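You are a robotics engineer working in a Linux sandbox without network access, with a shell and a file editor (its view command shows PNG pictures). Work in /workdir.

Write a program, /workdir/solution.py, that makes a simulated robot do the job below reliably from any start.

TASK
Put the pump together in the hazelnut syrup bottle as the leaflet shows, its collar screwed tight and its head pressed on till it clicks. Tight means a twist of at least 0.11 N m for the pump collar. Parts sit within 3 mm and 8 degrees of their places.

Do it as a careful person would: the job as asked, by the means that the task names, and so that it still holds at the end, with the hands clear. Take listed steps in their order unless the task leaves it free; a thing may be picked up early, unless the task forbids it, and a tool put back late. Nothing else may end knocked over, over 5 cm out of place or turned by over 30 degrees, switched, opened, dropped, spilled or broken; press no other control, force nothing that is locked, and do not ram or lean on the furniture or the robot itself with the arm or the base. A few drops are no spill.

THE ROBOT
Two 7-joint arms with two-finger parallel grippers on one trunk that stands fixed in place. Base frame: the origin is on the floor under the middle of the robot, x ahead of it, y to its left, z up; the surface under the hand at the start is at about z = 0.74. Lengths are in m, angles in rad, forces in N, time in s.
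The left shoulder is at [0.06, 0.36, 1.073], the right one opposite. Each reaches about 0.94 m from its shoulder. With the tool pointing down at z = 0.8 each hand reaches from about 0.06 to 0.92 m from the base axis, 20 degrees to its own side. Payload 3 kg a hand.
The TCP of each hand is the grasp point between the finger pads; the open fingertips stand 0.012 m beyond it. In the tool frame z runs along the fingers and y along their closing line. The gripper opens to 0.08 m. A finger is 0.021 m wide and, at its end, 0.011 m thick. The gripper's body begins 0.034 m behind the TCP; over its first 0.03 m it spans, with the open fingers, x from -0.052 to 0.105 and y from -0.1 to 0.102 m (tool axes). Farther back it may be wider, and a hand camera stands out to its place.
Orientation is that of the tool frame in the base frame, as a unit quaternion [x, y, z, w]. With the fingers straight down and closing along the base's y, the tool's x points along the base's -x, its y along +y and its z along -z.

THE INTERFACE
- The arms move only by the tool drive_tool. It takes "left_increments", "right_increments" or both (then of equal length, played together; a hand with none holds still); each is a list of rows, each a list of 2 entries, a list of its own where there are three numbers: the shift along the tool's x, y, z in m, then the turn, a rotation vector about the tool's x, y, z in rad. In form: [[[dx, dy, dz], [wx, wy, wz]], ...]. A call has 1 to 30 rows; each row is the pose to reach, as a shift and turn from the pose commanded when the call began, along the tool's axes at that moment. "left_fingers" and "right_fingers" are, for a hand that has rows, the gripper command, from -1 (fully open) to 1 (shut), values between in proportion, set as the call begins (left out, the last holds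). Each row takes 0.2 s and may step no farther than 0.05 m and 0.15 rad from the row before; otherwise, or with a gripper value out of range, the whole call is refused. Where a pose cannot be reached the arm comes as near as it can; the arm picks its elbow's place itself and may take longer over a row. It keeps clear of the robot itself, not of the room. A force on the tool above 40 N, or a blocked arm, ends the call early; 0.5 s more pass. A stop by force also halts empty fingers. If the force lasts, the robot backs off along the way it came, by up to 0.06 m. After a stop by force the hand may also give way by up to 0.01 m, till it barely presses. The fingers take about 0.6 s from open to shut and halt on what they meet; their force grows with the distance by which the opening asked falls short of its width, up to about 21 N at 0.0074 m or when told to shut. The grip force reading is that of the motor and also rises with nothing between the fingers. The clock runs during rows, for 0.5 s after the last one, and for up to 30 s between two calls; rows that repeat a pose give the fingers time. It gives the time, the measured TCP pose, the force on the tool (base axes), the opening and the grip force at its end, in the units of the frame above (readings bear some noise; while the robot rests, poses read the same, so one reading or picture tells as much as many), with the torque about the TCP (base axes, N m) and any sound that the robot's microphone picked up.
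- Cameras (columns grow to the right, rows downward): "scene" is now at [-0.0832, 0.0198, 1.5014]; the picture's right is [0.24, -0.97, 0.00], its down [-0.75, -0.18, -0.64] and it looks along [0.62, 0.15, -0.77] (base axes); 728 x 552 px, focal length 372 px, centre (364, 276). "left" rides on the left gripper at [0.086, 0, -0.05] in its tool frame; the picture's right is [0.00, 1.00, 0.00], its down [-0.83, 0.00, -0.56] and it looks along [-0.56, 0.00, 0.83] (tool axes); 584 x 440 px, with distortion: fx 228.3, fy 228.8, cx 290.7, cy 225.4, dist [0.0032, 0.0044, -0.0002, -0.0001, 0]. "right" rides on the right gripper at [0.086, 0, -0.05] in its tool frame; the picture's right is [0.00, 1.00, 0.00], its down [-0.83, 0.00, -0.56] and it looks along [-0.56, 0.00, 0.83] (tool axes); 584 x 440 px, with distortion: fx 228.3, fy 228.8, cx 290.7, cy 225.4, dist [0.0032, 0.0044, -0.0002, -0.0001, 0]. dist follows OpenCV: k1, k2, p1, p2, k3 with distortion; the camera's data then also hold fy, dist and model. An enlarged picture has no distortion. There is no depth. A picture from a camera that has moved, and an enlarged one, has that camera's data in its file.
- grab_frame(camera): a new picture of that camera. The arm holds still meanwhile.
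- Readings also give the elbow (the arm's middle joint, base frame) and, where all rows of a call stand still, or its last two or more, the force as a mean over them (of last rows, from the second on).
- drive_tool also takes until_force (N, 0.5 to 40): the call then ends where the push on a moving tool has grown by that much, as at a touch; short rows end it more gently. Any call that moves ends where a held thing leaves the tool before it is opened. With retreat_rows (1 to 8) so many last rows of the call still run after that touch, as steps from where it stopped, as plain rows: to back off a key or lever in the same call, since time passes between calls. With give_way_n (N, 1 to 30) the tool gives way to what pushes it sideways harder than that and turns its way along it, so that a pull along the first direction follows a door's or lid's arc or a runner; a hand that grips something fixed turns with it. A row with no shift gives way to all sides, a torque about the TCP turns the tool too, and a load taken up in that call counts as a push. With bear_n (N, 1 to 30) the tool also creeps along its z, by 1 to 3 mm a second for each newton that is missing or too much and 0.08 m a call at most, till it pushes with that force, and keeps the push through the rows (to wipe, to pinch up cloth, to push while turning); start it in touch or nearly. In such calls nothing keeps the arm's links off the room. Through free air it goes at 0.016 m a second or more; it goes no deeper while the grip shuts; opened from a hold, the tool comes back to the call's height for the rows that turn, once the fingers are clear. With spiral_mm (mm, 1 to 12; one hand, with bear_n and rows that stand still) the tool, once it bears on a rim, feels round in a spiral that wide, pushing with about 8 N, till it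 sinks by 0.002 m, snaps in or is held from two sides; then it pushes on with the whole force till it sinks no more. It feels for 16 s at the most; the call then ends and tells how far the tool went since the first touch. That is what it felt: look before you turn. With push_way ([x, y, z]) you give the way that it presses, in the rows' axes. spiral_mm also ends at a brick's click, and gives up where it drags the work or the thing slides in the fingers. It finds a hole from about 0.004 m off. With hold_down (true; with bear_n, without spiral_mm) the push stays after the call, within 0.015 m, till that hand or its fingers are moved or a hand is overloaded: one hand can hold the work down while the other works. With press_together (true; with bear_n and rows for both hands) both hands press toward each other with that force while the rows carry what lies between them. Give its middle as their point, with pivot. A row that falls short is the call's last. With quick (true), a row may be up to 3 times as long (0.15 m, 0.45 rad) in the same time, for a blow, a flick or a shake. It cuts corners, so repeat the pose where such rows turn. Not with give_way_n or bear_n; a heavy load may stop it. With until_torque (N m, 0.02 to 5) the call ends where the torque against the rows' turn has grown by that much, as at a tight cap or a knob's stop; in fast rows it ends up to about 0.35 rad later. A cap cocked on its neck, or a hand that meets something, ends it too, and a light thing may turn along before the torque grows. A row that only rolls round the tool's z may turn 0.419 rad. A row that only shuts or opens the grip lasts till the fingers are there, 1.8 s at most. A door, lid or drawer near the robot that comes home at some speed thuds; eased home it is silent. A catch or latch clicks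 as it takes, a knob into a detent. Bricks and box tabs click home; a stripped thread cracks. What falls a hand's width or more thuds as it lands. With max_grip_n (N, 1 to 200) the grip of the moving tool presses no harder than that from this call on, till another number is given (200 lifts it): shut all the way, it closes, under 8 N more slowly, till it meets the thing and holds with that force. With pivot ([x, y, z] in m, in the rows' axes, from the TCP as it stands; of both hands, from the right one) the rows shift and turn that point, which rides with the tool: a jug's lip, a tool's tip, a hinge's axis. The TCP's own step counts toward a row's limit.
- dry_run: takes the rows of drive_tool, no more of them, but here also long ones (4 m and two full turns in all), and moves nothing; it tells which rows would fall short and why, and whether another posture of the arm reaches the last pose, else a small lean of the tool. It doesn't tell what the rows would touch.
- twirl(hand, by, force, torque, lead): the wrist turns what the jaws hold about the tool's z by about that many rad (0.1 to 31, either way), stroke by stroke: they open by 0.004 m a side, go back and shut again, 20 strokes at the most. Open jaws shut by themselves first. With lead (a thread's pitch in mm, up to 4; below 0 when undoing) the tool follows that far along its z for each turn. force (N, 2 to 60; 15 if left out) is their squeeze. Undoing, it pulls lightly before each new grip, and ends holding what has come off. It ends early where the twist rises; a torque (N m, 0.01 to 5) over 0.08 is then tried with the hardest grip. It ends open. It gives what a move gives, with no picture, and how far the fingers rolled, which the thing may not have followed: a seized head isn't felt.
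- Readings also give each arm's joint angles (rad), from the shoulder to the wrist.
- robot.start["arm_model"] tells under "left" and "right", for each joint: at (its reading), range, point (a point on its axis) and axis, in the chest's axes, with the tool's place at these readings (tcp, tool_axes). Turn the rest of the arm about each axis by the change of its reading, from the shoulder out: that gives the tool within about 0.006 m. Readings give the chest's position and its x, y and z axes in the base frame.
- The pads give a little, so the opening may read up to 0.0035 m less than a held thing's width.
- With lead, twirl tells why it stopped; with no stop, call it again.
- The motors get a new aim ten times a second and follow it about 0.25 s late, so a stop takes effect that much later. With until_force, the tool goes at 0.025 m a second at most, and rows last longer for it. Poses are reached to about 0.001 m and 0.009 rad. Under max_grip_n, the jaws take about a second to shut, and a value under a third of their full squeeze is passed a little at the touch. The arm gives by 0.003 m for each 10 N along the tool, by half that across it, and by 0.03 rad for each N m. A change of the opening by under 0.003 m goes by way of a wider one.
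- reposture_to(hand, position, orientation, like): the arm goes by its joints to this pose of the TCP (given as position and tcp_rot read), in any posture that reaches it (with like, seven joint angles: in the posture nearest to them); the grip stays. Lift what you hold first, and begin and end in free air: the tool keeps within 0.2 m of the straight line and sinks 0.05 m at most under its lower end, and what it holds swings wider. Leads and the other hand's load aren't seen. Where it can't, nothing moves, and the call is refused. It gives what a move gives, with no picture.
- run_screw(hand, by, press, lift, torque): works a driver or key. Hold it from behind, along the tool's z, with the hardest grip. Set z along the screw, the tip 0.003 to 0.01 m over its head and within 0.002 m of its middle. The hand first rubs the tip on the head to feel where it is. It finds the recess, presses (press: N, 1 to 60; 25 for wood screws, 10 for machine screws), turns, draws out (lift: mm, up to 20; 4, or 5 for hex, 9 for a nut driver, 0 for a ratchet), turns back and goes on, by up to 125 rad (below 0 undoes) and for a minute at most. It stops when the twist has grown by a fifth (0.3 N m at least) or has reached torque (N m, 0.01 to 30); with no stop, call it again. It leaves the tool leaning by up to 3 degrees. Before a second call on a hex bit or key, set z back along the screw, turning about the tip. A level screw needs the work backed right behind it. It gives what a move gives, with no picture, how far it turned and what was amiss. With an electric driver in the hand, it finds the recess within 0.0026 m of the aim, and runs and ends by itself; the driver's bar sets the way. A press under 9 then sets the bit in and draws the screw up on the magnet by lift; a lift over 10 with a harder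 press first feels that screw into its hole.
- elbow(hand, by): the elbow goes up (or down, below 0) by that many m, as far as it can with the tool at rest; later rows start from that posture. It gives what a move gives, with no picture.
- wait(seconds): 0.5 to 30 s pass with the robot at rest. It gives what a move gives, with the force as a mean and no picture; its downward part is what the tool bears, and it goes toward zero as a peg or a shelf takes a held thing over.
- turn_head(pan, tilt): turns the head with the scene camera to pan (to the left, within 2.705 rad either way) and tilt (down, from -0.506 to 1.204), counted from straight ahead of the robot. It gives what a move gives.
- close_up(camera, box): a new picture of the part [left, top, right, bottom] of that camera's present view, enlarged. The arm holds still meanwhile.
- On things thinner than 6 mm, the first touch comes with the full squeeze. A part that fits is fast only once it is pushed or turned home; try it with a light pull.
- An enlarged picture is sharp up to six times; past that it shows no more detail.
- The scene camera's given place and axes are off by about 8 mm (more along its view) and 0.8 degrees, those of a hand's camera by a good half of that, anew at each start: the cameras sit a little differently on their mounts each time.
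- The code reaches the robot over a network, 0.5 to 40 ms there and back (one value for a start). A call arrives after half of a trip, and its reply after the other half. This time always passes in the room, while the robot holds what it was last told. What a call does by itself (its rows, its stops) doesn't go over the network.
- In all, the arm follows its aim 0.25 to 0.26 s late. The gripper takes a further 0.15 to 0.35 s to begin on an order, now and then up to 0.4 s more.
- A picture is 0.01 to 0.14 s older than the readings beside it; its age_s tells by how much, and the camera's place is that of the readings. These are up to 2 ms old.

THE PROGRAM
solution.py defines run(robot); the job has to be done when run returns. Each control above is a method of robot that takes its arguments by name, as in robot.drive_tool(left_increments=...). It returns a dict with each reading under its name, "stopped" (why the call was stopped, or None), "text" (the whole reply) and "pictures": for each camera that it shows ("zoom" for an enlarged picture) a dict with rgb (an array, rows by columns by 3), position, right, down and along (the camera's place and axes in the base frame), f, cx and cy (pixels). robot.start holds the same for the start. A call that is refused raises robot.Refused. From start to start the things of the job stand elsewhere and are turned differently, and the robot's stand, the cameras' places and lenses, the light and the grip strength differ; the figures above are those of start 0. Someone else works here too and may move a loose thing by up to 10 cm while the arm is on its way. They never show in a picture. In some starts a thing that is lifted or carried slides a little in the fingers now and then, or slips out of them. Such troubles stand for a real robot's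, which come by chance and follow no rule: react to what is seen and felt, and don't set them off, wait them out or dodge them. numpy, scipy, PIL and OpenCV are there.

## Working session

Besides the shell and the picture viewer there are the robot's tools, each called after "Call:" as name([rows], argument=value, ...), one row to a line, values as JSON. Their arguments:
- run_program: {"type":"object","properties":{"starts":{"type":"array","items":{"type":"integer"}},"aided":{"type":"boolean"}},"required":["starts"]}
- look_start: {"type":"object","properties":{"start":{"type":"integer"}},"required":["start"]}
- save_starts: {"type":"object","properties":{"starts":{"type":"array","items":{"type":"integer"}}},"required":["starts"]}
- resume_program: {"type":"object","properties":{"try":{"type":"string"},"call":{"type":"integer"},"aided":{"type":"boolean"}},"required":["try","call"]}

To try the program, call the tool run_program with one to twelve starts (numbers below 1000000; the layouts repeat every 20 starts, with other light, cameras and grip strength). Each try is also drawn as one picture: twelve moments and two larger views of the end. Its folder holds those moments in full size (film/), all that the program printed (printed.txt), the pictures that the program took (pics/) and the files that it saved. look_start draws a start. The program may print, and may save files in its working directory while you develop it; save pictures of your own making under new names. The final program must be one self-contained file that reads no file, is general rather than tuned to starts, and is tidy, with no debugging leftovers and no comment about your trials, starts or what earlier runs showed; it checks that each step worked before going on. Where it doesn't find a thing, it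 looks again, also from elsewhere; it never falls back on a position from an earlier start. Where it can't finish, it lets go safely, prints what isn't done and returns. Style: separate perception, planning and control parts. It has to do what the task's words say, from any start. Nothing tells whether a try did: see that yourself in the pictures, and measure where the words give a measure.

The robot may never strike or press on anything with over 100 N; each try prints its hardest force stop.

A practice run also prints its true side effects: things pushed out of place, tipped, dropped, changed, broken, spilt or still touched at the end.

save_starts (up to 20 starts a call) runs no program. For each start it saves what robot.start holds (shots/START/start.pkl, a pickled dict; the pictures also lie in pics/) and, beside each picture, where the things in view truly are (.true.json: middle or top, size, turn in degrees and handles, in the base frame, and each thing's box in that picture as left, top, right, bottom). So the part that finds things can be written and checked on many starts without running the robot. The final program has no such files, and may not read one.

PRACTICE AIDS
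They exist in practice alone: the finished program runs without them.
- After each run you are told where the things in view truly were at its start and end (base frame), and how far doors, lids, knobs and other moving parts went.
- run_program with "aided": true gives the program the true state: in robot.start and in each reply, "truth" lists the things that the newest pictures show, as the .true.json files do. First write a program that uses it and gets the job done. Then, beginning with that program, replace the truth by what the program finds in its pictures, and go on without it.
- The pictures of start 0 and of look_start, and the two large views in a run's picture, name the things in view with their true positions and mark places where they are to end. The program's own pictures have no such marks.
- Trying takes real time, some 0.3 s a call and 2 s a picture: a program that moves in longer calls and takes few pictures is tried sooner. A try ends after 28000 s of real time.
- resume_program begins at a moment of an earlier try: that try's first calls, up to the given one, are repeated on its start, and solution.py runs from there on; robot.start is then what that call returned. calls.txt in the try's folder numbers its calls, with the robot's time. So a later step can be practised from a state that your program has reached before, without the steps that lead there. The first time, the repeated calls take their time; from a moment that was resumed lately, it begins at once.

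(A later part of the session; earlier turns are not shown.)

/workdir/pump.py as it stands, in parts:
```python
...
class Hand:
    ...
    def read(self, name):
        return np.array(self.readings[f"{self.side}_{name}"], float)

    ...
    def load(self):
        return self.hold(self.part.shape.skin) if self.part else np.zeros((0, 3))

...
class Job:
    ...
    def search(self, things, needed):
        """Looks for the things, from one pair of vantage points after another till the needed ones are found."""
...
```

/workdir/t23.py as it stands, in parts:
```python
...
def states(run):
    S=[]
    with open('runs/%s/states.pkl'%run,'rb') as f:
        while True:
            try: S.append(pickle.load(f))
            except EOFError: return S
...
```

Call:
run_program(starts=[229,142,143,145,146,148,150,154], aided=true)

```text
start 229: the program ran to its end; ended at 631 s after 524 calls; force stops 0; side effects: none; picture: runs/046_start229/film.png
truly, at the start (base frame, m): hazelnut syrup bottle middle [0.524, -0.117, 0.812], turned 17.0 degrees; pump barrel middle [0.591, 0.128, 0.825], turned -83.0 degrees; pump spring middle [0.657, 0.033, 0.747], turned -83.0 degrees; pump plunger middle [0.672, 0.19, 0.767], turned -136.0 degrees; pump collar middle [0.539, 0.256, 0.756], turned 123.0 degrees; pump head middle [0.645, -0.123, 0.753], turned 161.0 degrees; drying stand middle [0.6, 0.051, 0.773], turned -83.0 degrees
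truly, at the end (base frame, m): hazelnut syrup bottle middle [0.524, -0.117, 0.812], turned 17.0 degrees; pump barrel middle [0.525, -0.117, 0.824], turned -82.0 degrees; pump plunger middle [0.22, 0.047, 0.052], turned 70.0 degrees; pump collar middle [0.539, 0.256, 0.756], turned 123.0 degrees; pump head middle [0.645, -0.123, 0.753], turned 161.0 degrees; bean funnel middle [0.53, 0.68, 0.873], turned -90.0 degrees; blue espresso cup middle [0.44, -0.64, 0.771], turned -85.0 degrees; worn burr middle [0.46, 0.51, 0.752], turned -70.0 degrees; red espresso cup middle [0.43, -0.75, 0.771], turned -78.0 degrees; green espresso cup middle [0.555, -0.635, 0.771], turned -110.0 degrees
                                                                                                                                                                                                                                                                                                                                                                                                                                                                                                                                                                                                                                                                                                                                                                                                                                                                                                                                                                                                                                                                                                                                                                                                                                                                                                                                                                                                                                                                                                                                                                                                                                                                                                                                                                         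                                                                                                                                                                                                                                                                                                                                                                                                                                                                                                                                                                                                                                                                                                                                                                                                                         .

start 142: the program ran to its end; ended at 661 s after 515 calls; force stops 0; side effects: none; picture: runs/046_start142/film.png
truly, at the start (base frame, m): hazelnut syrup bottle middle [0.58, -0.184, 0.812], turned -25.0 degrees; pump barrel middle [0.646, 0.207, 0.825], turned -91.0 degrees; pump spring middle [0.531, 0.186, 0.758], turned -109.0 degrees; pump plunger middle [0.69, 0.269, 0.767], turned -15.0 degrees; pump collar middle [0.567, -0.099, 0.756], turned -93.0 degrees; pump head middle [0.572, 0.255, 0.753], turned 60.0 degrees; drying stand middle [0.644, 0.129, 0.773], turned -91.0 degrees; green espresso cup middle [0.605, -0.585, 0.771], turned -110.0 degrees; pump leaflet middle [0.854, 0.027, 0.873], turned -85.0 degrees; blue espresso cup middle [0.49, -0.59, 0.771], turned -85.0 degrees
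truly, at the end (base frame, m): hazelnut syrup bottle middle [0.577, -0.185, 0.812], turned -15.0 degrees; pump barrel middle [0.578, -0.185, 0.824], turned -78.0 degrees; pump plunger middle [0.578, -0.185, 0.906], turned -55.0 degrees; pump collar middle [0.577, -0.185, 0.887], turned -96.0 degrees; pump head middle [0.573, -0.203, 0.933], turned -16.0 degrees; bean funnel middle [0.58, 0.73, 0.873], turned -90.0 degrees; blue espresso cup middle [0.49, -0.59, 0.771], turned -85.0 degrees; worn burr middle [0.51, 0.56, 0.752], turned -70.0 degrees; red espresso cup middle [0.48, -0.7, 0.771], turned -78.0 degrees
                                                                                                                                                                                                                                                                                                                                                                                                                                                                                                                                                                                                                                                                                                                                                                                                                                                                                                                                                                                                                                                                                                                                                                                                                                                                                                                                                                                                                                                                                                                                                                                                                                                                                                                                                                                                                                              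                                                                                                                                                                                                                                                                                                                                                                                                                                                                                                                                                                                                                                                                                                                                                    .

start 143: the program ran to its end; ended at 604 s after 469 calls; force stops 0; side effects: none; picture: runs/046_start143/film.png
truly, at the start (base frame, m): hazelnut syrup bottle middle [0.504, -0.141, 0.812], turned 47.0 degrees; pump barrel middle [0.449, 0.127, 0.825], turned -101.0 degrees; pump spring middle [0.339, -0.033, 0.758], turned 17.0 degrees; pump plunger middle [0.333, -0.139, 0.767], turned 126.0 degrees; pump collar middle [0.531, 0.092, 0.756], turned -128.0 degrees; pump head middle [0.558, -0.013, 0.753], turned 125.0 degrees; pump leaflet middle [0.726, -0.165, 0.873], turned -88.0 degrees; drying stand middle [0.435, 0.051, 0.773], turned -101.0 degrees
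truly, at the end (base frame, m): hazelnut syrup bottle middle [0.5, -0.144, 0.812], turned 49.0 degrees; pump barrel middle [0.5, -0.143, 0.824], turned -88.0 degrees; pump plunger middle [0.5, -0.144, 0.906], turned 119.0 degrees; pump collar middle [0.5, -0.144, 0.887], turned -134.0 degrees; pump head middle [0.515, -0.156, 0.933], turned 49.0 degrees; bean funnel middle [0.43, 0.63, 0.873], turned -90.0 degrees; worn burr middle [0.36, 0.46, 0.752], turned -70.0 degrees; blue espresso cup middle [0.34, -0.69, 0.771], turned -85.0 degrees; green espresso cup middle [0.455, -0.685, 0.771], turned -110.0 degrees; scrap tray middle [0.51, 0.46, 0.754], turned -90.0 degrees
                                                                                                                                                                                                                                                                                                                                                                                                                                                                                                                                                                                                                                                                                                                                                                                                                                                                                                                                                                                                                                                                                                                                                                                                                                                                                                                                                                                                                                                                                                                                                                                                                                                                                                                                                                                    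                                                                                                                                                                                                                                                                                                                                                                                                                                                                                                                                                                                                                                                                                                                                                                                                              .

start 145: the program ran to its end; ended at 571 s after 458 calls; force stops 0; side effects: none; picture: runs/046_start145/film.png
truly, at the start (base frame, m): hazelnut syrup bottle middle [0.487, 0.125, 0.812], turned -175.0 degrees; pump barrel middle [0.593, 0.218, 0.825], turned -91.0 degrees; pump spring middle [0.66, 0.042, 0.758], turned -27.0 degrees; pump plunger middle [0.443, -0.031, 0.767], turned 4.0 degrees; pump collar middle [0.463, 0.209, 0.756], turned 60.0 degrees; pump head middle [0.653, 0.157, 0.753], turned -25.0 degrees; scrap tray middle [0.61, 0.56, 0.754], turned -90.0 degrees; worn burr middle [0.46, 0.56, 0.752], turned -70.0 degrees; drying stand middle [0.593, 0.14, 0.773], turned -91.0 degrees; bean funnel middle [0.53, 0.73, 0.873], turned -90.0 degrees
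truly, at the end (base frame, m): hazelnut syrup bottle middle [0.486, 0.125, 0.812], turned -171.0 degrees; pump barrel middle [0.486, 0.125, 0.824], turned -88.0 degrees; pump plunger middle [0.485, 0.125, 0.906], turned 9.0 degrees; pump collar middle [0.486, 0.125, 0.888], turned 67.0 degrees; pump head middle [0.483, 0.144, 0.933], turned -171.0 degrees; bean funnel middle [0.53, 0.73, 0.873], turned -90.0 degrees; blue espresso cup middle [0.44, -0.59, 0.771], turned -85.0 degrees; worn burr middle [0.46, 0.56, 0.752], turned -70.0 degrees; red espresso cup middle [0.43, -0.7, 0.771], turned -78.0 degrees; green espresso cup middle [0.555, -0.585, 0.771], turned -110.0 degrees; yellow espresso cup middle [0.545, -0.695, 0.771], turned -65.0 degrees
                                                                                                                                                                                                                                                                                                                                                                                                                                                                                                                                                                                                                                                                                                                                                                                                                                                                                                                                                                                                                                                                                                                                                                                                                                                                                                                                                                                                                                                                                                                                                                                                                                                                                                  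                                                                                                                                                                                                                                                                                                                                                                                                                                                                                                                                                                                                                                                                                                                                                                                                                                                                                                .

start 146: the program ran to its end; ended at 593 s after 460 calls; force stops 0; side effects: none; picture: runs/046_start146/film.png
truly, at the start (base frame, m): hazelnut syrup bottle middle [0.391, -0.079, 0.812], turned 172.0 degrees; pump barrel middle [0.585, 0.035, 0.825], turned -101.0 degrees; pump spring middle [0.311, 0.162, 0.758], turned 168.0 degrees; pump plunger middle [0.476, -0.15, 0.767], turned -31.0 degrees; pump collar middle [0.452, 0.203, 0.756], turned -46.0 degrees; pump head middle [0.299, 0.079, 0.753], turned 178.0 degrees; pump leaflet middle [0.782, -0.027, 0.873], turned -92.0 degrees; drying stand middle [0.57, -0.042, 0.773], turned -101.0 degrees; scrap tray middle [0.51, 0.51, 0.754], turned -90.0 degrees; worn burr middle [0.36, 0.51, 0.752], turned -70.0 degrees; bean funnel middle [0.43, 0.68, 0.873], turned -90.0 degrees
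truly, at the end (base frame, m): hazelnut syrup bottle middle [0.391, -0.078, 0.812], turned 172.0 degrees; pump barrel middle [0.391, -0.078, 0.824], turned -101.0 degrees; pump plunger middle [0.391, -0.078, 0.906], turned -33.0 degrees; pump collar middle [0.391, -0.078, 0.887], turned -46.0 degrees; pump head middle [0.394, -0.059, 0.933], turned 171.0 degrees; bean funnel middle [0.43, 0.68, 0.873], turned -90.0 degrees; blue espresso cup middle [0.34, -0.64, 0.771], turned -85.0 degrees; worn burr middle [0.36, 0.51, 0.752], turned -70.0 degrees; green espresso cup middle [0.455, -0.635, 0.771], turned -110.0 degrees; scrap tray middle [0.51, 0.51, 0.754], turned -90.0 degrees; red espresso cup middle [0.33, -0.75, 0.771], turned -78.0 degrees; yellow espresso cup middle [0.445, -0.745, 0.771], turned -65.0 degrees
                                                                                                                                                                                                                                                                                                                                                                                                                                                                                                                                                                                                                                                                                                                                                                                                                                                                                                                                                                                                                                                                                                                                                                                                                                                                                                                                                                                                                                                                                                                                                                                                                             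                                                                                                                                                                                                                                                                                                                                                                                                                                                                                                                                                                                                                                                                                                                                                                                                                                                                                                                                                                     .

start 148: the program ran to its end; ended at 952 s after 891 calls; force stops 0; side effects: pump collar on the floor; picture: runs/046_start148/film.png
truly, at the start (base frame, m): hazelnut syrup bottle middle [0.531, -0.113, 0.812], turned -32.0 degrees; pump barrel middle [0.588, 0.153, 0.825], turned -98.0 degrees; pump spring middle [0.624, 0.231, 0.758], turned -178.0 degrees; pump plunger middle [0.41, 0.067, 0.767], turned 11.0 degrees; pump collar middle [0.398, 0.248, 0.756], turned -177.0 degrees; pump head middle [0.422, 0.142, 0.753], turned -40.0 degrees; pump leaflet middle [0.826, -0.077, 0.873], turned -86.0 degrees; drying stand middle [0.577, 0.075, 0.773], turned -98.0 degrees; scrap tray middle [0.61, 0.51, 0.754], turned -90.0 degrees; worn burr middle [0.46, 0.51, 0.752], turned -70.0 degrees
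truly, at the end (base frame, m): hazelnut syrup bottle middle [0.531, -0.113, 0.812], turned -32.0 degrees; pump barrel middle [0.53, -0.112, 0.824], turned -96.0 degrees; pump plunger middle [0.53, -0.112, 0.906], turned 157.0 degrees; pump collar middle [0.221, 0.478, 0.019], turned -135.0 degrees; pump head middle [0.422, 0.138, 0.751], turned -40.0 degrees; bean funnel middle [0.53, 0.68, 0.873], turned -90.0 degrees; blue espresso cup middle [0.44, -0.64, 0.771], turned -85.0 degrees; worn burr middle [0.46, 0.51, 0.752], turned -70.0 degrees; red espresso cup middle [0.43, -0.75, 0.771], turned -78.0 degrees; green espresso cup middle [0.555, -0.635, 0.771], turned -110.0 degrees
                                                                                                                                                                                                                                                                                                                                                                                                                                                                                                                                                                                                                                                                                                                                                                                                                                                                                                                                                                                                                                                                                                                                                                                                                                                                                                                                                                                                                                                                                                                                                                                                                                                                                                                                                                       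                                                                                                                                                                                                                                                                                                                                                                                                                                                                                                                                                                                                                                                                                                                                                                                                                           .

start 150: the program ran to its end; ended at 695 s after 567 calls; force stops 0; side effects: none; picture: runs/046_start150/film.png
truly, at the start (base frame, m): hazelnut syrup bottle middle [0.304, -0.064, 0.812], turned 19.0 degrees; pump barrel middle [0.505, 0.162, 0.825], turned -68.0 degrees; pump spring middle [0.288, 0.03, 0.758], turned 81.0 degrees; pump plunger middle [0.271, 0.133, 0.767], turned 67.0 degrees; pump collar middle [0.45, -0.139, 0.756], turned 122.0 degrees; pump head middle [0.372, 0.046, 0.753], turned 123.0 degrees; drying stand middle [0.534, 0.089, 0.773], turned -68.0 degrees; pump leaflet middle [0.779, -0.052, 0.873], turned -94.0 degrees
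truly, at the end (base frame, m): hazelnut syrup bottle middle [0.303, -0.068, 0.812], turned 25.0 degrees; pump barrel middle [0.303, -0.068, 0.824], turned -63.0 degrees; pump plunger middle [0.302, -0.068, 0.906], turned 72.0 degrees; pump collar middle [0.303, -0.068, 0.888], turned 121.0 degrees; pump head middle [0.31, -0.085, 0.933], turned 24.0 degrees; bean funnel middle [0.43, 0.73, 0.873], turned -90.0 degrees; blue espresso cup middle [0.34, -0.59, 0.771], turned -85.0 degrees; green espresso cup middle [0.455, -0.585, 0.771], turned -110.0 degrees; worn burr middle [0.36, 0.56, 0.752], turned -70.0 degrees; red espresso cup middle [0.33, -0.7, 0.771], turned -78.0 degrees; yellow espresso cup middle [0.445, -0.695, 0.771], turned -65.0 degrees; scrap tray middle [0.51, 0.56, 0.754], turned -90.0 degrees; milk portion middle [0.55, -0.635, 0.753], turned -60.0 degrees
                                                                                                                                                                                                                                                                                                                                                                                                                                                                                                                                                                                                                                                                                                                                                                                                                                                                                                                                                                                                                                                                                                                                                                                                                                                                                                                                                                                                                                                                                                                                                                  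                                                                                                                                                                                                                                                                                                                                                                                                                                                                                                                                                                                                                                                                                                                                                                                                                                                                                                                                                                                                                                .

start 154: the program ran to its end; ended at 592 s after 452 calls; force stops 0; side effects: none; picture: runs/046_start154/film.png
truly, at the start (base frame, m): hazelnut syrup bottle middle [0.455, -0.218, 0.812], turned -93.0 degrees; pump barrel middle [0.552, -0.042, 0.825], turned -93.0 degrees; pump spring middle [0.482, -0.13, 0.758], turned -92.0 degrees; pump plunger middle [0.447, -0.15, 0.767], turned 9.0 degrees; pump collar middle [0.648, -0.181, 0.756], turned -6.0 degrees; pump head middle [0.486, 0.082, 0.753], turned -63.0 degrees; drying stand middle [0.548, -0.12, 0.773], turned -93.0 degrees; green espresso cup middle [0.555, -0.735, 0.771], turned -110.0 degrees; blue espresso cup middle [0.44, -0.74, 0.771], turned -85.0 degrees
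truly, at the end (base frame, m): hazelnut syrup bottle middle [0.453, -0.219, 0.812], turned -88.0 degrees; pump barrel middle [0.454, -0.219, 0.824], turned -88.0 degrees; pump plunger middle [0.453, -0.219, 0.906], turned 14.0 degrees; pump collar middle [0.453, -0.219, 0.888], turned 15.0 degrees; pump head middle [0.434, -0.22, 0.933], turned -87.0 degrees; bean funnel middle [0.53, 0.58, 0.873], turned -90.0 degrees; worn burr middle [0.46, 0.41, 0.752], turned -70.0 degrees; blue espresso cup middle [0.44, -0.74, 0.771], turned -85.0 degrees
                                                                                                                                                                                                                                                                                                                                                                                                                                                                                                                                                                                                                                                                                                                                                                                                                                                                                                                                                                                                                                                                                                                                                                                                                                                                                                                                                                                                                                                                                                                                                                                                                                                                                                                                                                                                                                                                                                                    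                                                                                                                                                                                                                                                                                                                                                                                                                                                                                                                                                                                                                                                                              .
```

```bash
cd /workdir && python3 - <<'E'
import pickle,glob,re,numpy as np
np.set_printoptions(precision=3,suppress=True)
for d in sorted(glob.glob('runs/0[2-4]*')):
    try: L=open(d+'/printed.txt').read().split('\n')
    except: continue
    for i,l in enumerate(L):
        if 'Could not' in l and 'left the tool' in l:
            m=[re.search(r'<state (\d+)>',x) for x in L[i:i+3]]; m=[x for x in m if x]
            if not m: print(d,l[10:34],re.search(r'row \d+',l).group()); continue
            S=[]
            with open(d+'/states.pkl','rb') as f:
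                while True:
                    try: S.append(pickle.load(f))
                    except EOFError: break
            st=[s for n,s in S if n==int(m[0].group(1))][0]; h=[h for h in st['hands'] if h['part']]
            g=[x for x in L[:i] if '-> ' in x][-1]
            print(d,l[10:34],re.search(r'row \d+',l).group(),h and h[0]['stance'][0],'from',g[8:40],'bottle',st['poses']['bottle'][0][:2])
E
for d in runs/046_start229 runs/046_start148; do grep -E 'will drop|Could not|Not done' $d/printed.txt | cut -c1-110 | uniq -c; done; grep -l "practice refusal" runs/046_*/printed.txt; grep -h -A1 "practice refusal" runs/046_*/printed.txt | cut -c1-100 | head
```

```text
runs/022_start48 put in the plunger yet:  row 13 [ 0.516 -0.089  0.971] from left p [410.49  67.64 786.83] ya bottle [ 0.531 -0.113]
runs/022_start48 put on the collar yet: t row 1 [ 0.531 -0.112  0.998] from left p [361.53 340.94 775.06] ya bottle [ 0.53  -0.112]
runs/030_start60 put in the barrel yet: t row 3 [0.571 0.306 1.001] from left p [570.83 305.82 902.68] ya bottle [ 0.439 -0.027]
runs/033_start108 put in the barrel yet: t row 12
runs/041_start112 put in the plunger yet:  row 9
runs/041_start113 press on the head yet: t row 8
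runs/041_start113 press on the head yet: t row 10
runs/041_start116 put in the spring yet: t row 8
runs/045_start189 put in the spring yet: t row 9 [ 0.631 -0.007  0.941] from left p [671.6   34.41 753.61] ya bottle [ 0.524 -0.117]
runs/045_start189 put in the plunger yet:  row 6 [0.673 0.19  0.855] from left p [671.25 190.23 786.88] ya bottle [ 0.524 -0.117]
runs/046_start229 put in the plunger yet:  row 15 [0.389 0.006 0.9  ] from left p [570.48 116.12 768.32] ya bottle [ 0.523 -0.117]
      1 will drop {np.str_('spring'): 0.6537682423776651, np.str_('plunger'): 0.7688348516106265}
      1 Could not put in the spring yet: PRACTICE DROP spring
      1 Could not put in the plunger yet: PRACTICE DROP plunger
      1 Could not put in the plunger yet: the left hand was stopped: stopped in row 15 (left hand): the held thing lef
      5 Could not put in the plunger yet: found no plunger
      1 Not done: put in the plunger, put on the collar, screw the collar tight, find the label, press on the head, li
      1 will drop {np.str_('collar'): 0.27831185540559344, np.str_('plunger'): 0.6297835081130255}
      1 Could not put in the plunger yet: PRACTICE DROP plunger
      1 Could not put in the plunger yet: the plunger had to be moved to a free spot first
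      1 Could not put on the collar yet: PRACTICE DROP collar
      6 Could not put on the collar yet: found no collar
      1 Not done: put on the collar, screw the collar tight, find the label, press on the head, line up the spout
runs/046_start150/printed.txt
  <practice refusal>
  <at lookout> [ 0.35 -0.67  0.2   2.63  0.13  1.18  0.46]
```

```bash
cd /workdir && cat build.sh && ./build.sh final && wc -l solution.py && awk 'length>120' solution.py | head && python3 -c "import solution" && ls
```

```text
#!/bin/bash
cd /workdir; python3 - "$1" <<'P'
import re,sys,glob
s='\n\n\n'.join(open(f).read().strip('\n') for f in sorted(glob.glob('src/*.py')))+'\n'
dev=s+'\nPARTS = (BARREL, SPRING, PLUNGER, COLLAR, HEAD)\n'
open('pump.py','w').write(dev)
if sys.argv[1]=='dbg': open('solution.py','w').write(dev+open('dbg.py').read())
if sys.argv[1]=='final': open('solution.py','w').write(re.sub(r'(?m)^ *print\("   .*\n','',s))
P
2283 solution.py
__pycache__
ba.py
build.sh
crowd.py
data
dbg.py
dev.py
drop.py
e1.py
e2.py
e3.py
e4.py
e5.py
e6.py
ed.py
exp.py
fails.sh
fing.py
kin.py
last.py
lay.py
lib.py
lk.py
mkdrop.sh
mont.py
o1.txt
o2.txt
o_c.txt
o_h.txt
o_p.txt
o_s.txt
pics
pump.py
refuse.py
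res.py
runs
shots
solution.py
src
src_bak1
src_bak2
start0
summ.py
t1.py
t10.py
t11.py
t12.py
t13.py
t14.py
t15.py
t16.py
t17.py
t18.py
t19.py
t2.py
t20.py
t21.py
t22.py
t23.py
t24.py
t25.py
t26.py
t27.py
t28.py
t29.py
t3.py
t30.py
t31.py
t32.py
t33.py
t34.py
t35.py
t36.py
t37.py
t38.py
t39.py
t4.py
t40.py
t41.py
t42.py
t43.py
t44.py
t45.py
t46.py
t47.py
t5.py
t6.py
t7.py
t8.py
t9.py
tab.py
vis.py
```

Call:
run_program(starts=[240,241,242,243,244,245,246,247,248,249])

```text
start 240: the program ran to its end; ended at 571 s after 448 calls; force stops 0; side effects: none; picture: runs/047_start240/film.png
truly, at the start (base frame, m): hazelnut syrup bottle middle [0.44, -0.026, 0.812], turned -110.0 degrees; pump barrel middle [0.571, 0.306, 0.825], turned -70.0 degrees; pump spring middle [0.616, -0.034, 0.758], turned 75.0 degrees; pump plunger middle [0.512, 0.003, 0.767], turned -142.0 degrees; pump collar middle [0.439, 0.089, 0.756], turned 132.0 degrees; pump head middle [0.711, 0.25, 0.753], turned 1.0 degrees; drying stand middle [0.597, 0.232, 0.773], turned -70.0 degrees; blue espresso cup middle [0.49, -0.54, 0.771], turned -85.0 degrees; pump leaflet middle [0.864, 0.013, 0.873], turned -92.0 degrees; green espresso cup middle [0.605, -0.535, 0.771], turned -110.0 degrees
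truly, at the end (base frame, m): hazelnut syrup bottle middle [0.439, -0.028, 0.812], turned -107.0 degrees; pump barrel middle [0.439, -0.028, 0.824], turned -47.0 degrees; pump plunger middle [0.439, -0.028, 0.906], turned -126.0 degrees; pump collar middle [0.439, -0.028, 0.887], turned 114.0 degrees; pump head middle [0.719, 0.166, 0.751], turned 5.0 degrees; blue espresso cup middle [0.49, -0.54, 0.771], turned -85.0 degrees; red espresso cup middle [0.48, -0.65, 0.771], turned -78.0 degrees; bean funnel middle [0.58, 0.78, 0.873], turned -90.0 degrees; worn burr middle [0.51, 0.61, 0.752], turned -70.0 degrees
Done: find the things
Could not put in the barrel yet: the left hand was stopped: stopped in row 12 (left hand): the held thing left the tool; the commanded pose is now the measured one
Done: put in the barrel
Done: put in the spring
Done: put in the plunger
Done: put on the collar
Done: screw the collar tight
Done: find the label
Could not press on the head yet: the head is not where it was
Could not press on the head yet: there is no room for that grasp of the head
Could not press on the head yet: the head was out of the fingers' reach
Could not press on the head yet: the head was out of the fingers' reach
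Could not press on the head yet: the head was out of the fingers' reach
Could not press on the head yet: there is no room for that grasp of the head
Could not press on the head yet: the head was out of the fingers' reach
Not done: press on the head, line up the spout

start 241: the program ran to its end; ended at 513 s after 380 calls; force stops 0; side effects: none; picture: runs/047_start241/film.png
truly, at the start (base frame, m): hazelnut syrup bottle middle [0.318, -0.104, 0.812], turned 59.0 degrees; pump barrel middle [0.361, 0.18, 0.825], turned -88.0 degrees; pump spring middle [0.539, 0.111, 0.758], turned 110.0 degrees; pump plunger middle [0.285, 0.172, 0.747], turned 93.0 degrees; pump collar middle [0.487, -0.14, 0.756], turned 113.0 degrees; pump head middle [0.274, -0.042, 0.753], turned 122.0 degrees; drying stand middle [0.364, 0.102, 0.773], turned -88.0 degrees; pump leaflet middle [0.805, -0.039, 0.873], turned -90.0 degrees; green espresso cup middle [0.455, -0.585, 0.771], turned -110.0 degrees; blue espresso cup middle [0.34, -0.59, 0.771], turned -85.0 degrees
truly, at the end (base frame, m): hazelnut syrup bottle middle [0.316, -0.106, 0.812], turned 61.0 degrees; pump barrel middle [0.316, -0.106, 0.824], turned -88.0 degrees; pump spring middle [0.315, -0.107, 0.861], turned 104.0 degrees; pump plunger middle [0.316, -0.106, 0.906], turned 101.0 degrees; pump collar middle [0.316, -0.106, 0.888], turned 120.0 degrees; pump head middle [0.333, -0.115, 0.933], turned 60.0 degrees; bean funnel middle [0.43, 0.73, 0.873], turned -90.0 degrees; blue espresso cup middle [0.34, -0.59, 0.771], turned -85.0 degrees; green espresso cup middle [0.455, -0.585, 0.771], turned -110.0 degrees; worn burr middle [0.36, 0.56, 0.752], turned -70.0 degrees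; red espresso cup middle [0.33, -0.7, 0.771], turned -78.0 degrees; yellow espresso cup middle [0.445, -0.695, 0.771], turned -65.0 degrees; scrap tray middle [0.51, 0.56, 0.754], turned -90.0 degrees; milk portion middle [0.55, -0.635, 0.753], turned -60.0 degrees
Done: find the things
Done: put in the barrel
Done: put in the spring
Done: put in the plunger
Done: put on the collar
Done: screw the collar tight
Done: find the label
Done: press on the head
Done: line up the spout
The pump is put together.

start 242: the program ran to its end; ended at 445 s after 349 calls; force stops 0; side effects: none; picture: runs/047_start242/film.png
truly, at the start (base frame, m): hazelnut syrup bottle middle [0.58, -0.185, 0.812], turned -25.0 degrees; pump barrel middle [0.646, 0.206, 0.825], turned -91.0 degrees; pump spring middle [0.531, 0.186, 0.758], turned -109.0 degrees; pump plunger middle [0.69, 0.269, 0.767], turned -15.0 degrees; pump collar middle [0.567, -0.099, 0.756], turned -93.0 degrees; pump head middle [0.572, 0.254, 0.753], turned 60.0 degrees; drying stand middle [0.644, 0.128, 0.773], turned -91.0 degrees; pump leaflet middle [0.854, 0.027, 0.873], turned -85.0 degrees; green espresso cup middle [0.605, -0.585, 0.771], turned -110.0 degrees; blue espresso cup middle [0.49, -0.59, 0.771], turned -85.0 degrees
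truly, at the end (base frame, m): hazelnut syrup bottle middle [0.58, -0.185, 0.812], turned -24.0 degrees; pump barrel middle [0.579, -0.184, 0.824], turned -85.0 degrees; pump plunger middle [0.579, -0.185, 0.906], turned -14.0 degrees; pump collar middle [0.58, -0.185, 0.888], turned -92.0 degrees; pump head middle [0.572, -0.202, 0.933], turned -24.0 degrees; bean funnel middle [0.58, 0.73, 0.873], turned -90.0 degrees; blue espresso cup middle [0.49, -0.59, 0.771], turned -85.0 degrees; worn burr middle [0.51, 0.56, 0.752], turned -70.0 degrees; red espresso cup middle [0.48, -0.7, 0.771], turned -78.0 degrees
Done: find the things
Done: put in the barrel
Done: put in the spring
Done: put in the plunger
Done: put on the collar
Done: screw the collar tight
Done: find the label
Done: press on the head
Done: line up the spout
The pump is put together.

start 243: the program ran to its end; ended at 465 s after 368 calls; force stops 0; side effects: none; picture: runs/047_start243/film.png
truly, at the start (base frame, m): hazelnut syrup bottle middle [0.504, -0.141, 0.812], turned 47.0 degrees; pump barrel middle [0.449, 0.127, 0.825], turned -101.0 degrees; pump spring middle [0.339, -0.033, 0.758], turned 17.0 degrees; pump plunger middle [0.333, -0.139, 0.767], turned 126.0 degrees; pump collar middle [0.531, 0.091, 0.756], turned -128.0 degrees; pump head middle [0.558, -0.013, 0.753], turned 125.0 degrees; drying stand middle [0.435, 0.05, 0.773], turned -101.0 degrees; pump leaflet middle [0.726, -0.165, 0.873], turned -88.0 degrees
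truly, at the end (base frame, m): hazelnut syrup bottle middle [0.5, -0.143, 0.812], turned 50.0 degrees; pump barrel middle [0.5, -0.143, 0.824], turned -87.0 degrees; pump spring middle [0.5, -0.143, 0.861], turned 9.0 degrees; pump plunger middle [0.5, -0.143, 0.906], turned 128.0 degrees; pump collar middle [0.5, -0.143, 0.888], turned -121.0 degrees; pump head middle [0.514, -0.156, 0.933], turned 49.0 degrees; bean funnel middle [0.43, 0.63, 0.873], turned -90.0 degrees; worn burr middle [0.36, 0.46, 0.752], turned -70.0 degrees; blue espresso cup middle [0.34, -0.69, 0.771], turned -85.0 degrees; green espresso cup middle [0.455, -0.685, 0.771], turned -110.0 degrees; scrap tray middle [0.51, 0.46, 0.754], turned -90.0 degrees
Done: find the things
Done: put in the barrel
Done: put in the spring
Done: put in the plunger
Done: put on the collar
Done: screw the collar tight
Done: find the label
Done: press on the head
Done: line up the spout
The pump is put together.

start 244: the program ran to its end; ended at 452 s after 349 calls; force stops 0; side effects: none; picture: runs/047_start244/film.png
truly, at the start (base frame, m): hazelnut syrup bottle middle [0.455, -0.155, 0.812], turned 175.0 degrees; pump barrel middle [0.53, 0.108, 0.825], turned -90.0 degrees; pump spring middle [0.483, 0.008, 0.758], turned -4.0 degrees; pump plunger middle [0.325, 0.026, 0.767], turned 144.0 degrees; pump collar middle [0.334, -0.096, 0.756], turned 15.0 degrees; pump head middle [0.621, 0.049, 0.753], turned 111.0 degrees; drying stand middle [0.53, 0.03, 0.773], turned -90.0 degrees; pump leaflet middle [0.818, -0.071, 0.873], turned -91.0 degrees
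truly, at the end (base frame, m): hazelnut syrup bottle middle [0.451, -0.156, 0.812], turned 177.0 degrees; pump barrel middle [0.451, -0.156, 0.824], turned -90.0 degrees; pump spring middle [0.45, -0.155, 0.861], turned 11.0 degrees; pump plunger middle [0.45, -0.156, 0.906], turned 141.0 degrees; pump collar middle [0.451, -0.156, 0.887], turned 3.0 degrees; pump head middle [0.45, -0.136, 0.933], turned 179.0 degrees; bean funnel middle [0.48, 0.63, 0.873], turned -90.0 degrees; worn burr middle [0.41, 0.46, 0.752], turned -70.0 degrees; blue espresso cup middle [0.39, -0.69, 0.771], turned -85.0 degrees; green espresso cup middle [0.505, -0.685, 0.771], turned -110.0 degrees
Done: find the things
Done: put in the barrel
Done: put in the spring
Done: put in the plunger
Done: put on the collar
Done: screw the collar tight
Done: find the label
Done: press on the head
Done: line up the spout
The pump is put together.

start 245: the program ran to its end; ended at 466 s after 361 calls; force stops 0; side effects: none; picture: runs/047_start245/film.png
truly, at the start (base frame, m): hazelnut syrup bottle middle [0.487, 0.125, 0.812], turned -175.0 degrees; pump barrel middle [0.593, 0.218, 0.825], turned -91.0 degrees; pump spring middle [0.66, 0.042, 0.758], turned -27.0 degrees; pump plunger middle [0.443, -0.031, 0.767], turned 4.0 degrees; pump collar middle [0.463, 0.209, 0.756], turned 60.0 degrees; pump head middle [0.653, 0.157, 0.753], turned -25.0 degrees; pump leaflet middle [0.873, -0.03, 0.873], turned -82.0 degrees; drying stand middle [0.593, 0.14, 0.773], turned -91.0 degrees; worn burr middle [0.46, 0.56, 0.752], turned -70.0 degrees; bean funnel middle [0.53, 0.73, 0.873], turned -90.0 degrees
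truly, at the end (base frame, m): hazelnut syrup bottle middle [0.487, 0.126, 0.812], turned -171.0 degrees; pump barrel middle [0.487, 0.127, 0.824], turned -85.0 degrees; pump plunger middle [0.487, 0.126, 0.906], turned 9.0 degrees; pump collar middle [0.487, 0.126, 0.887], turned 64.0 degrees; pump head middle [0.484, 0.146, 0.933], turned -173.0 degrees; bean funnel middle [0.53, 0.73, 0.873], turned -90.0 degrees; blue espresso cup middle [0.44, -0.59, 0.771], turned -85.0 degrees; worn burr middle [0.46, 0.56, 0.752], turned -70.0 degrees; red espresso cup middle [0.43, -0.7, 0.771], turned -78.0 degrees; green espresso cup middle [0.555, -0.585, 0.771], turned -110.0 degrees
Done: find the things
Done: put in the barrel
Done: put in the spring
Done: put in the plunger
Done: put on the collar
Done: screw the collar tight
Done: find the label
Done: press on the head
Done: line up the spout
The pump is put together.

start 246: the program ran to its end; ended at 455 s after 344 calls; force stops 0; side effects: none; picture: runs/047_start246/film.png
truly, at the start (base frame, m): hazelnut syrup bottle middle [0.391, -0.079, 0.812], turned 172.0 degrees; pump barrel middle [0.585, 0.034, 0.825], turned -101.0 degrees; pump spring middle [0.311, 0.162, 0.758], turned 168.0 degrees; pump plunger middle [0.476, -0.15, 0.767], turned -31.0 degrees; pump collar middle [0.452, 0.203, 0.756], turned -46.0 degrees; pump head middle [0.299, 0.079, 0.753], turned 178.0 degrees; scrap tray middle [0.51, 0.51, 0.754], turned -90.0 degrees; pump leaflet middle [0.782, -0.027, 0.873], turned -92.0 degrees; worn burr middle [0.36, 0.51, 0.752], turned -70.0 degrees; bean funnel middle [0.43, 0.68, 0.873], turned -90.0 degrees; drying stand middle [0.57, -0.042, 0.773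], turned -101.0 degrees; grinder leaflet middle [0.749, 0.68, 0.873], turned -90.0 degrees
truly, at the end (base frame, m): hazelnut syrup bottle middle [0.392, -0.077, 0.812], turned 171.0 degrees; pump barrel middle [0.391, -0.076, 0.824], turned -102.0 degrees; pump plunger middle [0.392, -0.076, 0.906], turned -31.0 degrees; pump collar middle [0.392, -0.077, 0.887], turned -62.0 degrees; pump head middle [0.395, -0.057, 0.933], turned 170.0 degrees; bean funnel middle [0.43, 0.68, 0.873], turned -90.0 degrees; blue espresso cup middle [0.34, -0.64, 0.771], turned -85.0 degrees; worn burr middle [0.36, 0.51, 0.752], turned -70.0 degrees; green espresso cup middle [0.455, -0.635, 0.771], turned -110.0 degrees; scrap tray middle [0.51, 0.51, 0.754], turned -90.0 degrees; red espresso cup middle [0.33, -0.75, 0.771], turned -78.0 degrees; yellow espresso cup middle [0.445, -0.745, 0.771], turned -65.0 degrees
Done: find the things
Done: put in the barrel
Done: put in the spring
Done: put in the plunger
Done: put on the collar
Done: screw the collar tight
Done: find the label
Done: press on the head
Done: line up the spout
The pump is put together.

start 247: the program ran to its end; ended at 530 s after 405 calls; force stops 0; side effects: none; picture: runs/047_start247/film.png
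truly, at the start (base frame, m): hazelnut syrup bottle middle [0.5, -0.182, 0.812], turned 170.0 degrees; pump barrel middle [0.544, 0.064, 0.825], turned -57.0 degrees; pump spring middle [0.4, 0.038, 0.758], turned 72.0 degrees; pump plunger middle [0.459, 0.099, 0.767], turned 1.0 degrees; pump collar middle [0.45, 0.007, 0.756], turned 24.0 degrees; pump head middle [0.635, -0.021, 0.765], turned -139.0 degrees; drying stand middle [0.587, -0.001, 0.773], turned -57.0 degrees
truly, at the end (base frame, m): hazelnut syrup bottle middle [0.495, -0.184, 0.812], turned 177.0 degrees; pump barrel middle [0.495, -0.184, 0.824], turned -54.0 degrees; pump plunger middle [0.496, -0.184, 0.906], turned 17.0 degrees; pump collar middle [0.495, -0.184, 0.888], turned 45.0 degrees; pump head middle [0.496, -0.164, 0.933], turned 177.0 degrees; bean funnel middle [0.53, 0.63, 0.873], turned -90.0 degrees; worn burr middle [0.46, 0.46, 0.752], turned -70.0 degrees; blue espresso cup middle [0.44, -0.69, 0.771], turned -85.0 degrees
Done: find the things
Done: put in the barrel
Done: put in the spring
Done: put in the plunger
Done: put on the collar
Done: screw the collar tight
Done: find the label
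Could not press on the head yet: the right hand was stopped: stopped in row 9 (right hand): the held thing left the tool; the commanded pose is now the measured one
Done: press on the head
Done: line up the spout
The pump is put together.

start 248: the program ran to its end; ended at 444 s after 358 calls; force stops 0; side effects: none; picture: runs/047_start248/film.png
truly, at the start (base frame, m): hazelnut syrup bottle middle [0.531, -0.112, 0.812], turned -32.0 degrees; pump barrel middle [0.588, 0.153, 0.825], turned -98.0 degrees; pump spring middle [0.624, 0.231, 0.758], turned -178.0 degrees; pump plunger middle [0.41, 0.067, 0.767], turned 11.0 degrees; pump collar middle [0.397, 0.248, 0.756], turned -177.0 degrees; pump head middle [0.422, 0.142, 0.753], turned -40.0 degrees; pump leaflet middle [0.826, -0.076, 0.873], turned -86.0 degrees; drying stand middle [0.577, 0.075, 0.773], turned -98.0 degrees; worn burr middle [0.46, 0.51, 0.752], turned -70.0 degrees; scrap tray middle [0.61, 0.51, 0.754], turned -90.0 degrees; bean funnel middle [0.53, 0.68, 0.873], turned -90.0 degrees
truly, at the end (base frame, m): hazelnut syrup bottle middle [0.531, -0.112, 0.812], turned -21.0 degrees; pump barrel middle [0.531, -0.112, 0.824], turned -81.0 degrees; pump plunger middle [0.531, -0.113, 0.906], turned 22.0 degrees; pump collar middle [0.531, -0.112, 0.888], turned -165.0 degrees; pump head middle [0.524, -0.131, 0.933], turned -21.0 degrees; bean funnel middle [0.53, 0.68, 0.873], turned -90.0 degrees; blue espresso cup middle [0.44, -0.64, 0.771], turned -85.0 degrees; worn burr middle [0.46, 0.51, 0.752], turned -70.0 degrees; red espresso cup middle [0.43, -0.75, 0.771], turned -78.0 degrees; green espresso cup middle [0.555, -0.635, 0.771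], turned -110.0 degrees
Done: find the things
Done: put in the barrel
Done: put in the spring
Done: put in the plunger
Done: put on the collar
Done: screw the collar tight
Done: find the label
Done: press on the head
Done: line up the spout
The pump is put together.

start 249: the program ran to its end; ended at 601 s after 457 calls; force stops 0; side effects: none; picture: runs/047_start249/film.png
truly, at the start (base frame, m): hazelnut syrup bottle middle [0.524, -0.117, 0.812], turned 17.0 degrees; pump barrel middle [0.591, 0.128, 0.825], turned -83.0 degrees; pump spring middle [0.657, 0.033, 0.747], turned -83.0 degrees; pump plunger middle [0.672, 0.19, 0.767], turned -136.0 degrees; pump collar middle [0.539, 0.255, 0.756], turned 123.0 degrees; pump head middle [0.645, -0.124, 0.753], turned 161.0 degrees; drying stand middle [0.6, 0.051, 0.773], turned -83.0 degrees
truly, at the end (base frame, m): hazelnut syrup bottle middle [0.52, -0.112, 0.812], turned 14.0 degrees; pump barrel middle [0.519, -0.112, 0.824], turned -89.0 degrees; pump plunger middle [0.519, -0.112, 0.906], turned -91.0 degrees; pump collar middle [0.52, -0.112, 0.887], turned 120.0 degrees; pump head middle [0.524, -0.131, 0.934], turned 12.0 degrees; bean funnel middle [0.53, 0.68, 0.873], turned -90.0 degrees; blue espresso cup middle [0.44, -0.64, 0.771], turned -85.0 degrees; worn burr middle [0.46, 0.51, 0.752], turned -70.0 degrees; red espresso cup middle [0.43, -0.75, 0.771], turned -78.0 degrees; green espresso cup middle [0.555, -0.635, 0.771], turned -110.0 degrees
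Done: find the things
Done: put in the barrel
Could not put in the spring yet: the left hand was stopped: stopped in row 1 (left hand): the held thing left the tool; the commanded pose is now the measured one
Done: put in the spring
Done: put in the plunger
Done: put on the collar
Done: screw the collar tight
Done: find the label
Done: press on the head
Done: line up the spout
The pump is put together.
```

```bash
cd /workdir; cat runs/047_start240/printed.txt; ls runs/047_start240 runs/047_start240/pics | head -150; tail -150 runs/047_start240/calls.txt | cut -c1-200
```

```text
Done: find the things
Could not put in the barrel yet: the left hand was stopped: stopped in row 12 (left hand): the held thing left the tool; the commanded pose is now the measured one
Done: put in the barrel
Done: put in the spring
Done: put in the plunger
Done: put on the collar
Done: screw the collar tight
Done: find the label
Could not press on the head yet: the head is not where it was
Could not press on the head yet: there is no room for that grasp of the head
Could not press on the head yet: the head was out of the fingers' reach
Could not press on the head yet: the head was out of the fingers' reach
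Could not press on the head yet: the head was out of the fingers' reach
Could not press on the head yet: there is no room for that grasp of the head
Could not press on the head yet: the head was out of the fingers' reach
Not done: press on the head, line up the spout
runs/047_start240:
calls.txt
film
film.png
pics
printed.txt
solution.py

runs/047_start240/pics:
000_left.json
000_left.png
000_right.json
000_right.png
000_scene.json
000_scene.png
006_zoom.json
006_zoom.png
007_zoom.json
007_zoom.png
010_zoom.json
010_zoom.png
011_zoom.json
011_zoom.png
012_left.json
012_left.png
016_zoom.json
016_zoom.png
017_zoom.json
017_zoom.png
020_zoom.json
020_zoom.png
021_zoom.json
021_zoom.png
022_right.json
022_right.png
025_left.json
025_left.png
026_right.json
026_right.png
027_zoom.json
027_zoom.png
029_zoom.json
029_zoom.png
030_zoom.json
030_zoom.png
031_zoom.json
031_zoom.png
032_zoom.json
032_zoom.png
033_zoom.json
033_zoom.png
034_zoom.json
034_zoom.png
035_zoom.json
035_zoom.png
036_zoom.json
036_zoom.png
038_zoom.json
038_zoom.png
039_zoom.json
039_zoom.png
040_zoom.json
040_zoom.png
042_zoom.json
042_zoom.png
043_zoom.json
043_zoom.png
044_zoom.json
044_zoom.png
046_zoom.json
046_zoom.png
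047_zoom.json
047_zoom.png
048_zoom.json
048_zoom.png
049_zoom.json
049_zoom.png
050_zoom.json
050_zoom.png
051_zoom.json
051_zoom.png
052_zoom.json
052_zoom.png
056_left.json
056_left.png
060_zoom.json
060_zoom.png
063_zoom.json
063_zoom.png
086_left.json
086_left.png
087_right.json
087_right.png
088_zoom.json
088_zoom.png
089_zoom.json
089_zoom.png
090_zoom.json
090_zoom.png
091_zoom.json
091_zoom.png
092_zoom.json
092_zoom.png
093_zoom.json
093_zoom.png
094_zoom.json
094_zoom.png
096_zoom.json
096_zoom.png
097_zoom.json
097_zoom.png
098_zoom.json
098_zoom.png
099_zoom.json
099_zoom.png
100_zoom.json
100_zoom.png
104_left.json
104_left.png
108_zoom.json
108_zoom.png
112_zoom.json
112_zoom.png
127_zoom.json
127_zoom.png
129_zoom.json
129_zoom.png
130_zoom.json
130_zoom.png
156_zoom.json
156_zoom.png
157_zoom.json
157_zoom.png
160_left.json
160_left.png
163_zoom.json
163_zoom.png
166_zoom.json
166_zoom.png
181_zoom.json
181_zoom.png
182_zoom.json
182_zoom.png
183_zoom.json
183_zoom.png
214_zoom.json
214_zoom.png
217_left.json
217_left.png
220_zoom.json
299 353.8 s drive_tool
300 354.5 s drive_tool
301 356.6 s drive_tool
302 357.8 s drive_tool
303 358.5 s drive_tool
304 363.4 s drive_tool
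305 368.2 s drive_tool
306 368.2 s close_up
307 369.3 s drive_tool
308 370.0 s drive_tool
309 370.7 s drive_tool
310 371.4 s drive_tool
311 372.2 s drive_tool
312 373.6 s drive_tool
313 374.3 s drive_tool
314 376.5 s drive_tool
315 380.4 s drive_tool
316 381.1 s drive_tool
317 383.2 s drive_tool
318 384.4 s drive_tool
319 385.1 s drive_tool
320 390.0 s drive_tool
321 394.9 s drive_tool
322 394.9 s close_up
323 395.9 s drive_tool
324 396.6 s drive_tool
325 398.3 s drive_tool
326 399.0 s drive_tool
327 401.1 s drive_tool
328 404.3 s drive_tool
329 407.6 s drive_tool
330 410.2 s drive_tool
331 413.5 s drive_tool
332 414.4 s drive_tool
333 416.6 s drive_tool
334 417.9 s drive_tool
335 418.6 s drive_tool
336 420.5 s drive_tool
337 420.5 s close_up
338 420.7 s close_up
339 422.1 s drive_tool
340 423.2 s drive_tool
341 423.9 s drive_tool
342 424.6 s drive_tool
343 424.7 s close_up
344 426.6 s drive_tool
345 426.6 s close_up
346 429.5 s drive_tool
347 429.6 s close_up
348 433.7 s drive_tool
349 433.7 s close_up
350 438.8 s drive_tool
351 438.8 s close_up
352 443.9 s drive_tool
353 445.5 s drive_tool
354 445.5 s close_up
355 449.9 s drive_tool
356 449.9 s grab_frame
357 451.1 s drive_tool
358 451.9 s drive_tool
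359 451.9 s close_up
360 452.8 s drive_tool
361 460.0 s drive_tool
362 460.0 s close_up
363 463.5 s drive_tool
364 464.2 s drive_tool
365 467.8 s drive_tool
366 468.9 s drive_tool
367 469.6 s drive_tool
368 473.2 s drive_tool
369 473.3 s grab_frame
370 473.3 s grab_frame
371 473.3 s close_up
372 474.1 s close_up
373 474.3 s close_up
374 474.4 s close_up
375 474.7 s close_up
376 474.8 s close_up
377 483.2 s drive_tool
378 488.3 s drive_tool
379 489.0 s drive_tool
380 489.1 s grab_frame
381 490.5 s drive_tool
382 491.2 s drive_tool
383 491.3 s close_up
384 492.1 s drive_tool
385 492.9 s drive_tool
386 497.8 s drive_tool
387 498.6 s drive_tool
388 499.7 s drive_tool
389 500.4 s drive_tool
390 503.8 s drive_tool
391 503.8 s grab_frame
392 503.9 s grab_frame
393 503.9 s close_up
394 504.6 s close_up
395 504.7 s close_up
396 506.8 s drive_tool
397 507.5 s drive_tool
398 508.7 s drive_tool
399 509.8 s drive_tool
400 509.8 s grab_frame
401 509.9 s grab_frame
402 509.9 s close_up
403 510.6 s close_up
404 510.7 s close_up
405 513.7 s drive_tool
406 514.4 s drive_tool
407 515.5 s drive_tool
408 516.7 s drive_tool
409 516.7 s grab_frame
410 516.8 s grab_frame
411 516.8 s close_up
412 517.5 s close_up
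413 517.7 s close_up
414 520.0 s drive_tool
415 520.7 s drive_tool
416 521.9 s drive_tool
417 523.0 s drive_tool
418 523.0 s grab_frame
419 523.1 s grab_frame
420 523.1 s close_up
421 523.7 s close_up
422 523.8 s close_up
423 524.0 s close_up
424 524.3 s close_up
425 524.4 s close_up
426 533.4 s drive_tool
427 538.4 s drive_tool
428 542.1 s drive_tool
429 542.2 s grab_frame
430 543.5 s drive_tool
431 544.2 s drive_tool
432 544.2 s close_up
433 545.1 s drive_tool
434 545.8 s drive_tool
435 550.9 s drive_tool
436 554.6 s drive_tool
437 555.9 s drive_tool
438 556.7 s drive_tool
439 560.0 s drive_tool
440 560.1 s grab_frame
441 560.1 s grab_frame
442 560.2 s close_up
443 560.7 s close_up
444 560.9 s close_up
445 563.3 s drive_tool
446 566.9 s drive_tool
447 567.6 s drive_tool
448 571.0 s drive_tool
```

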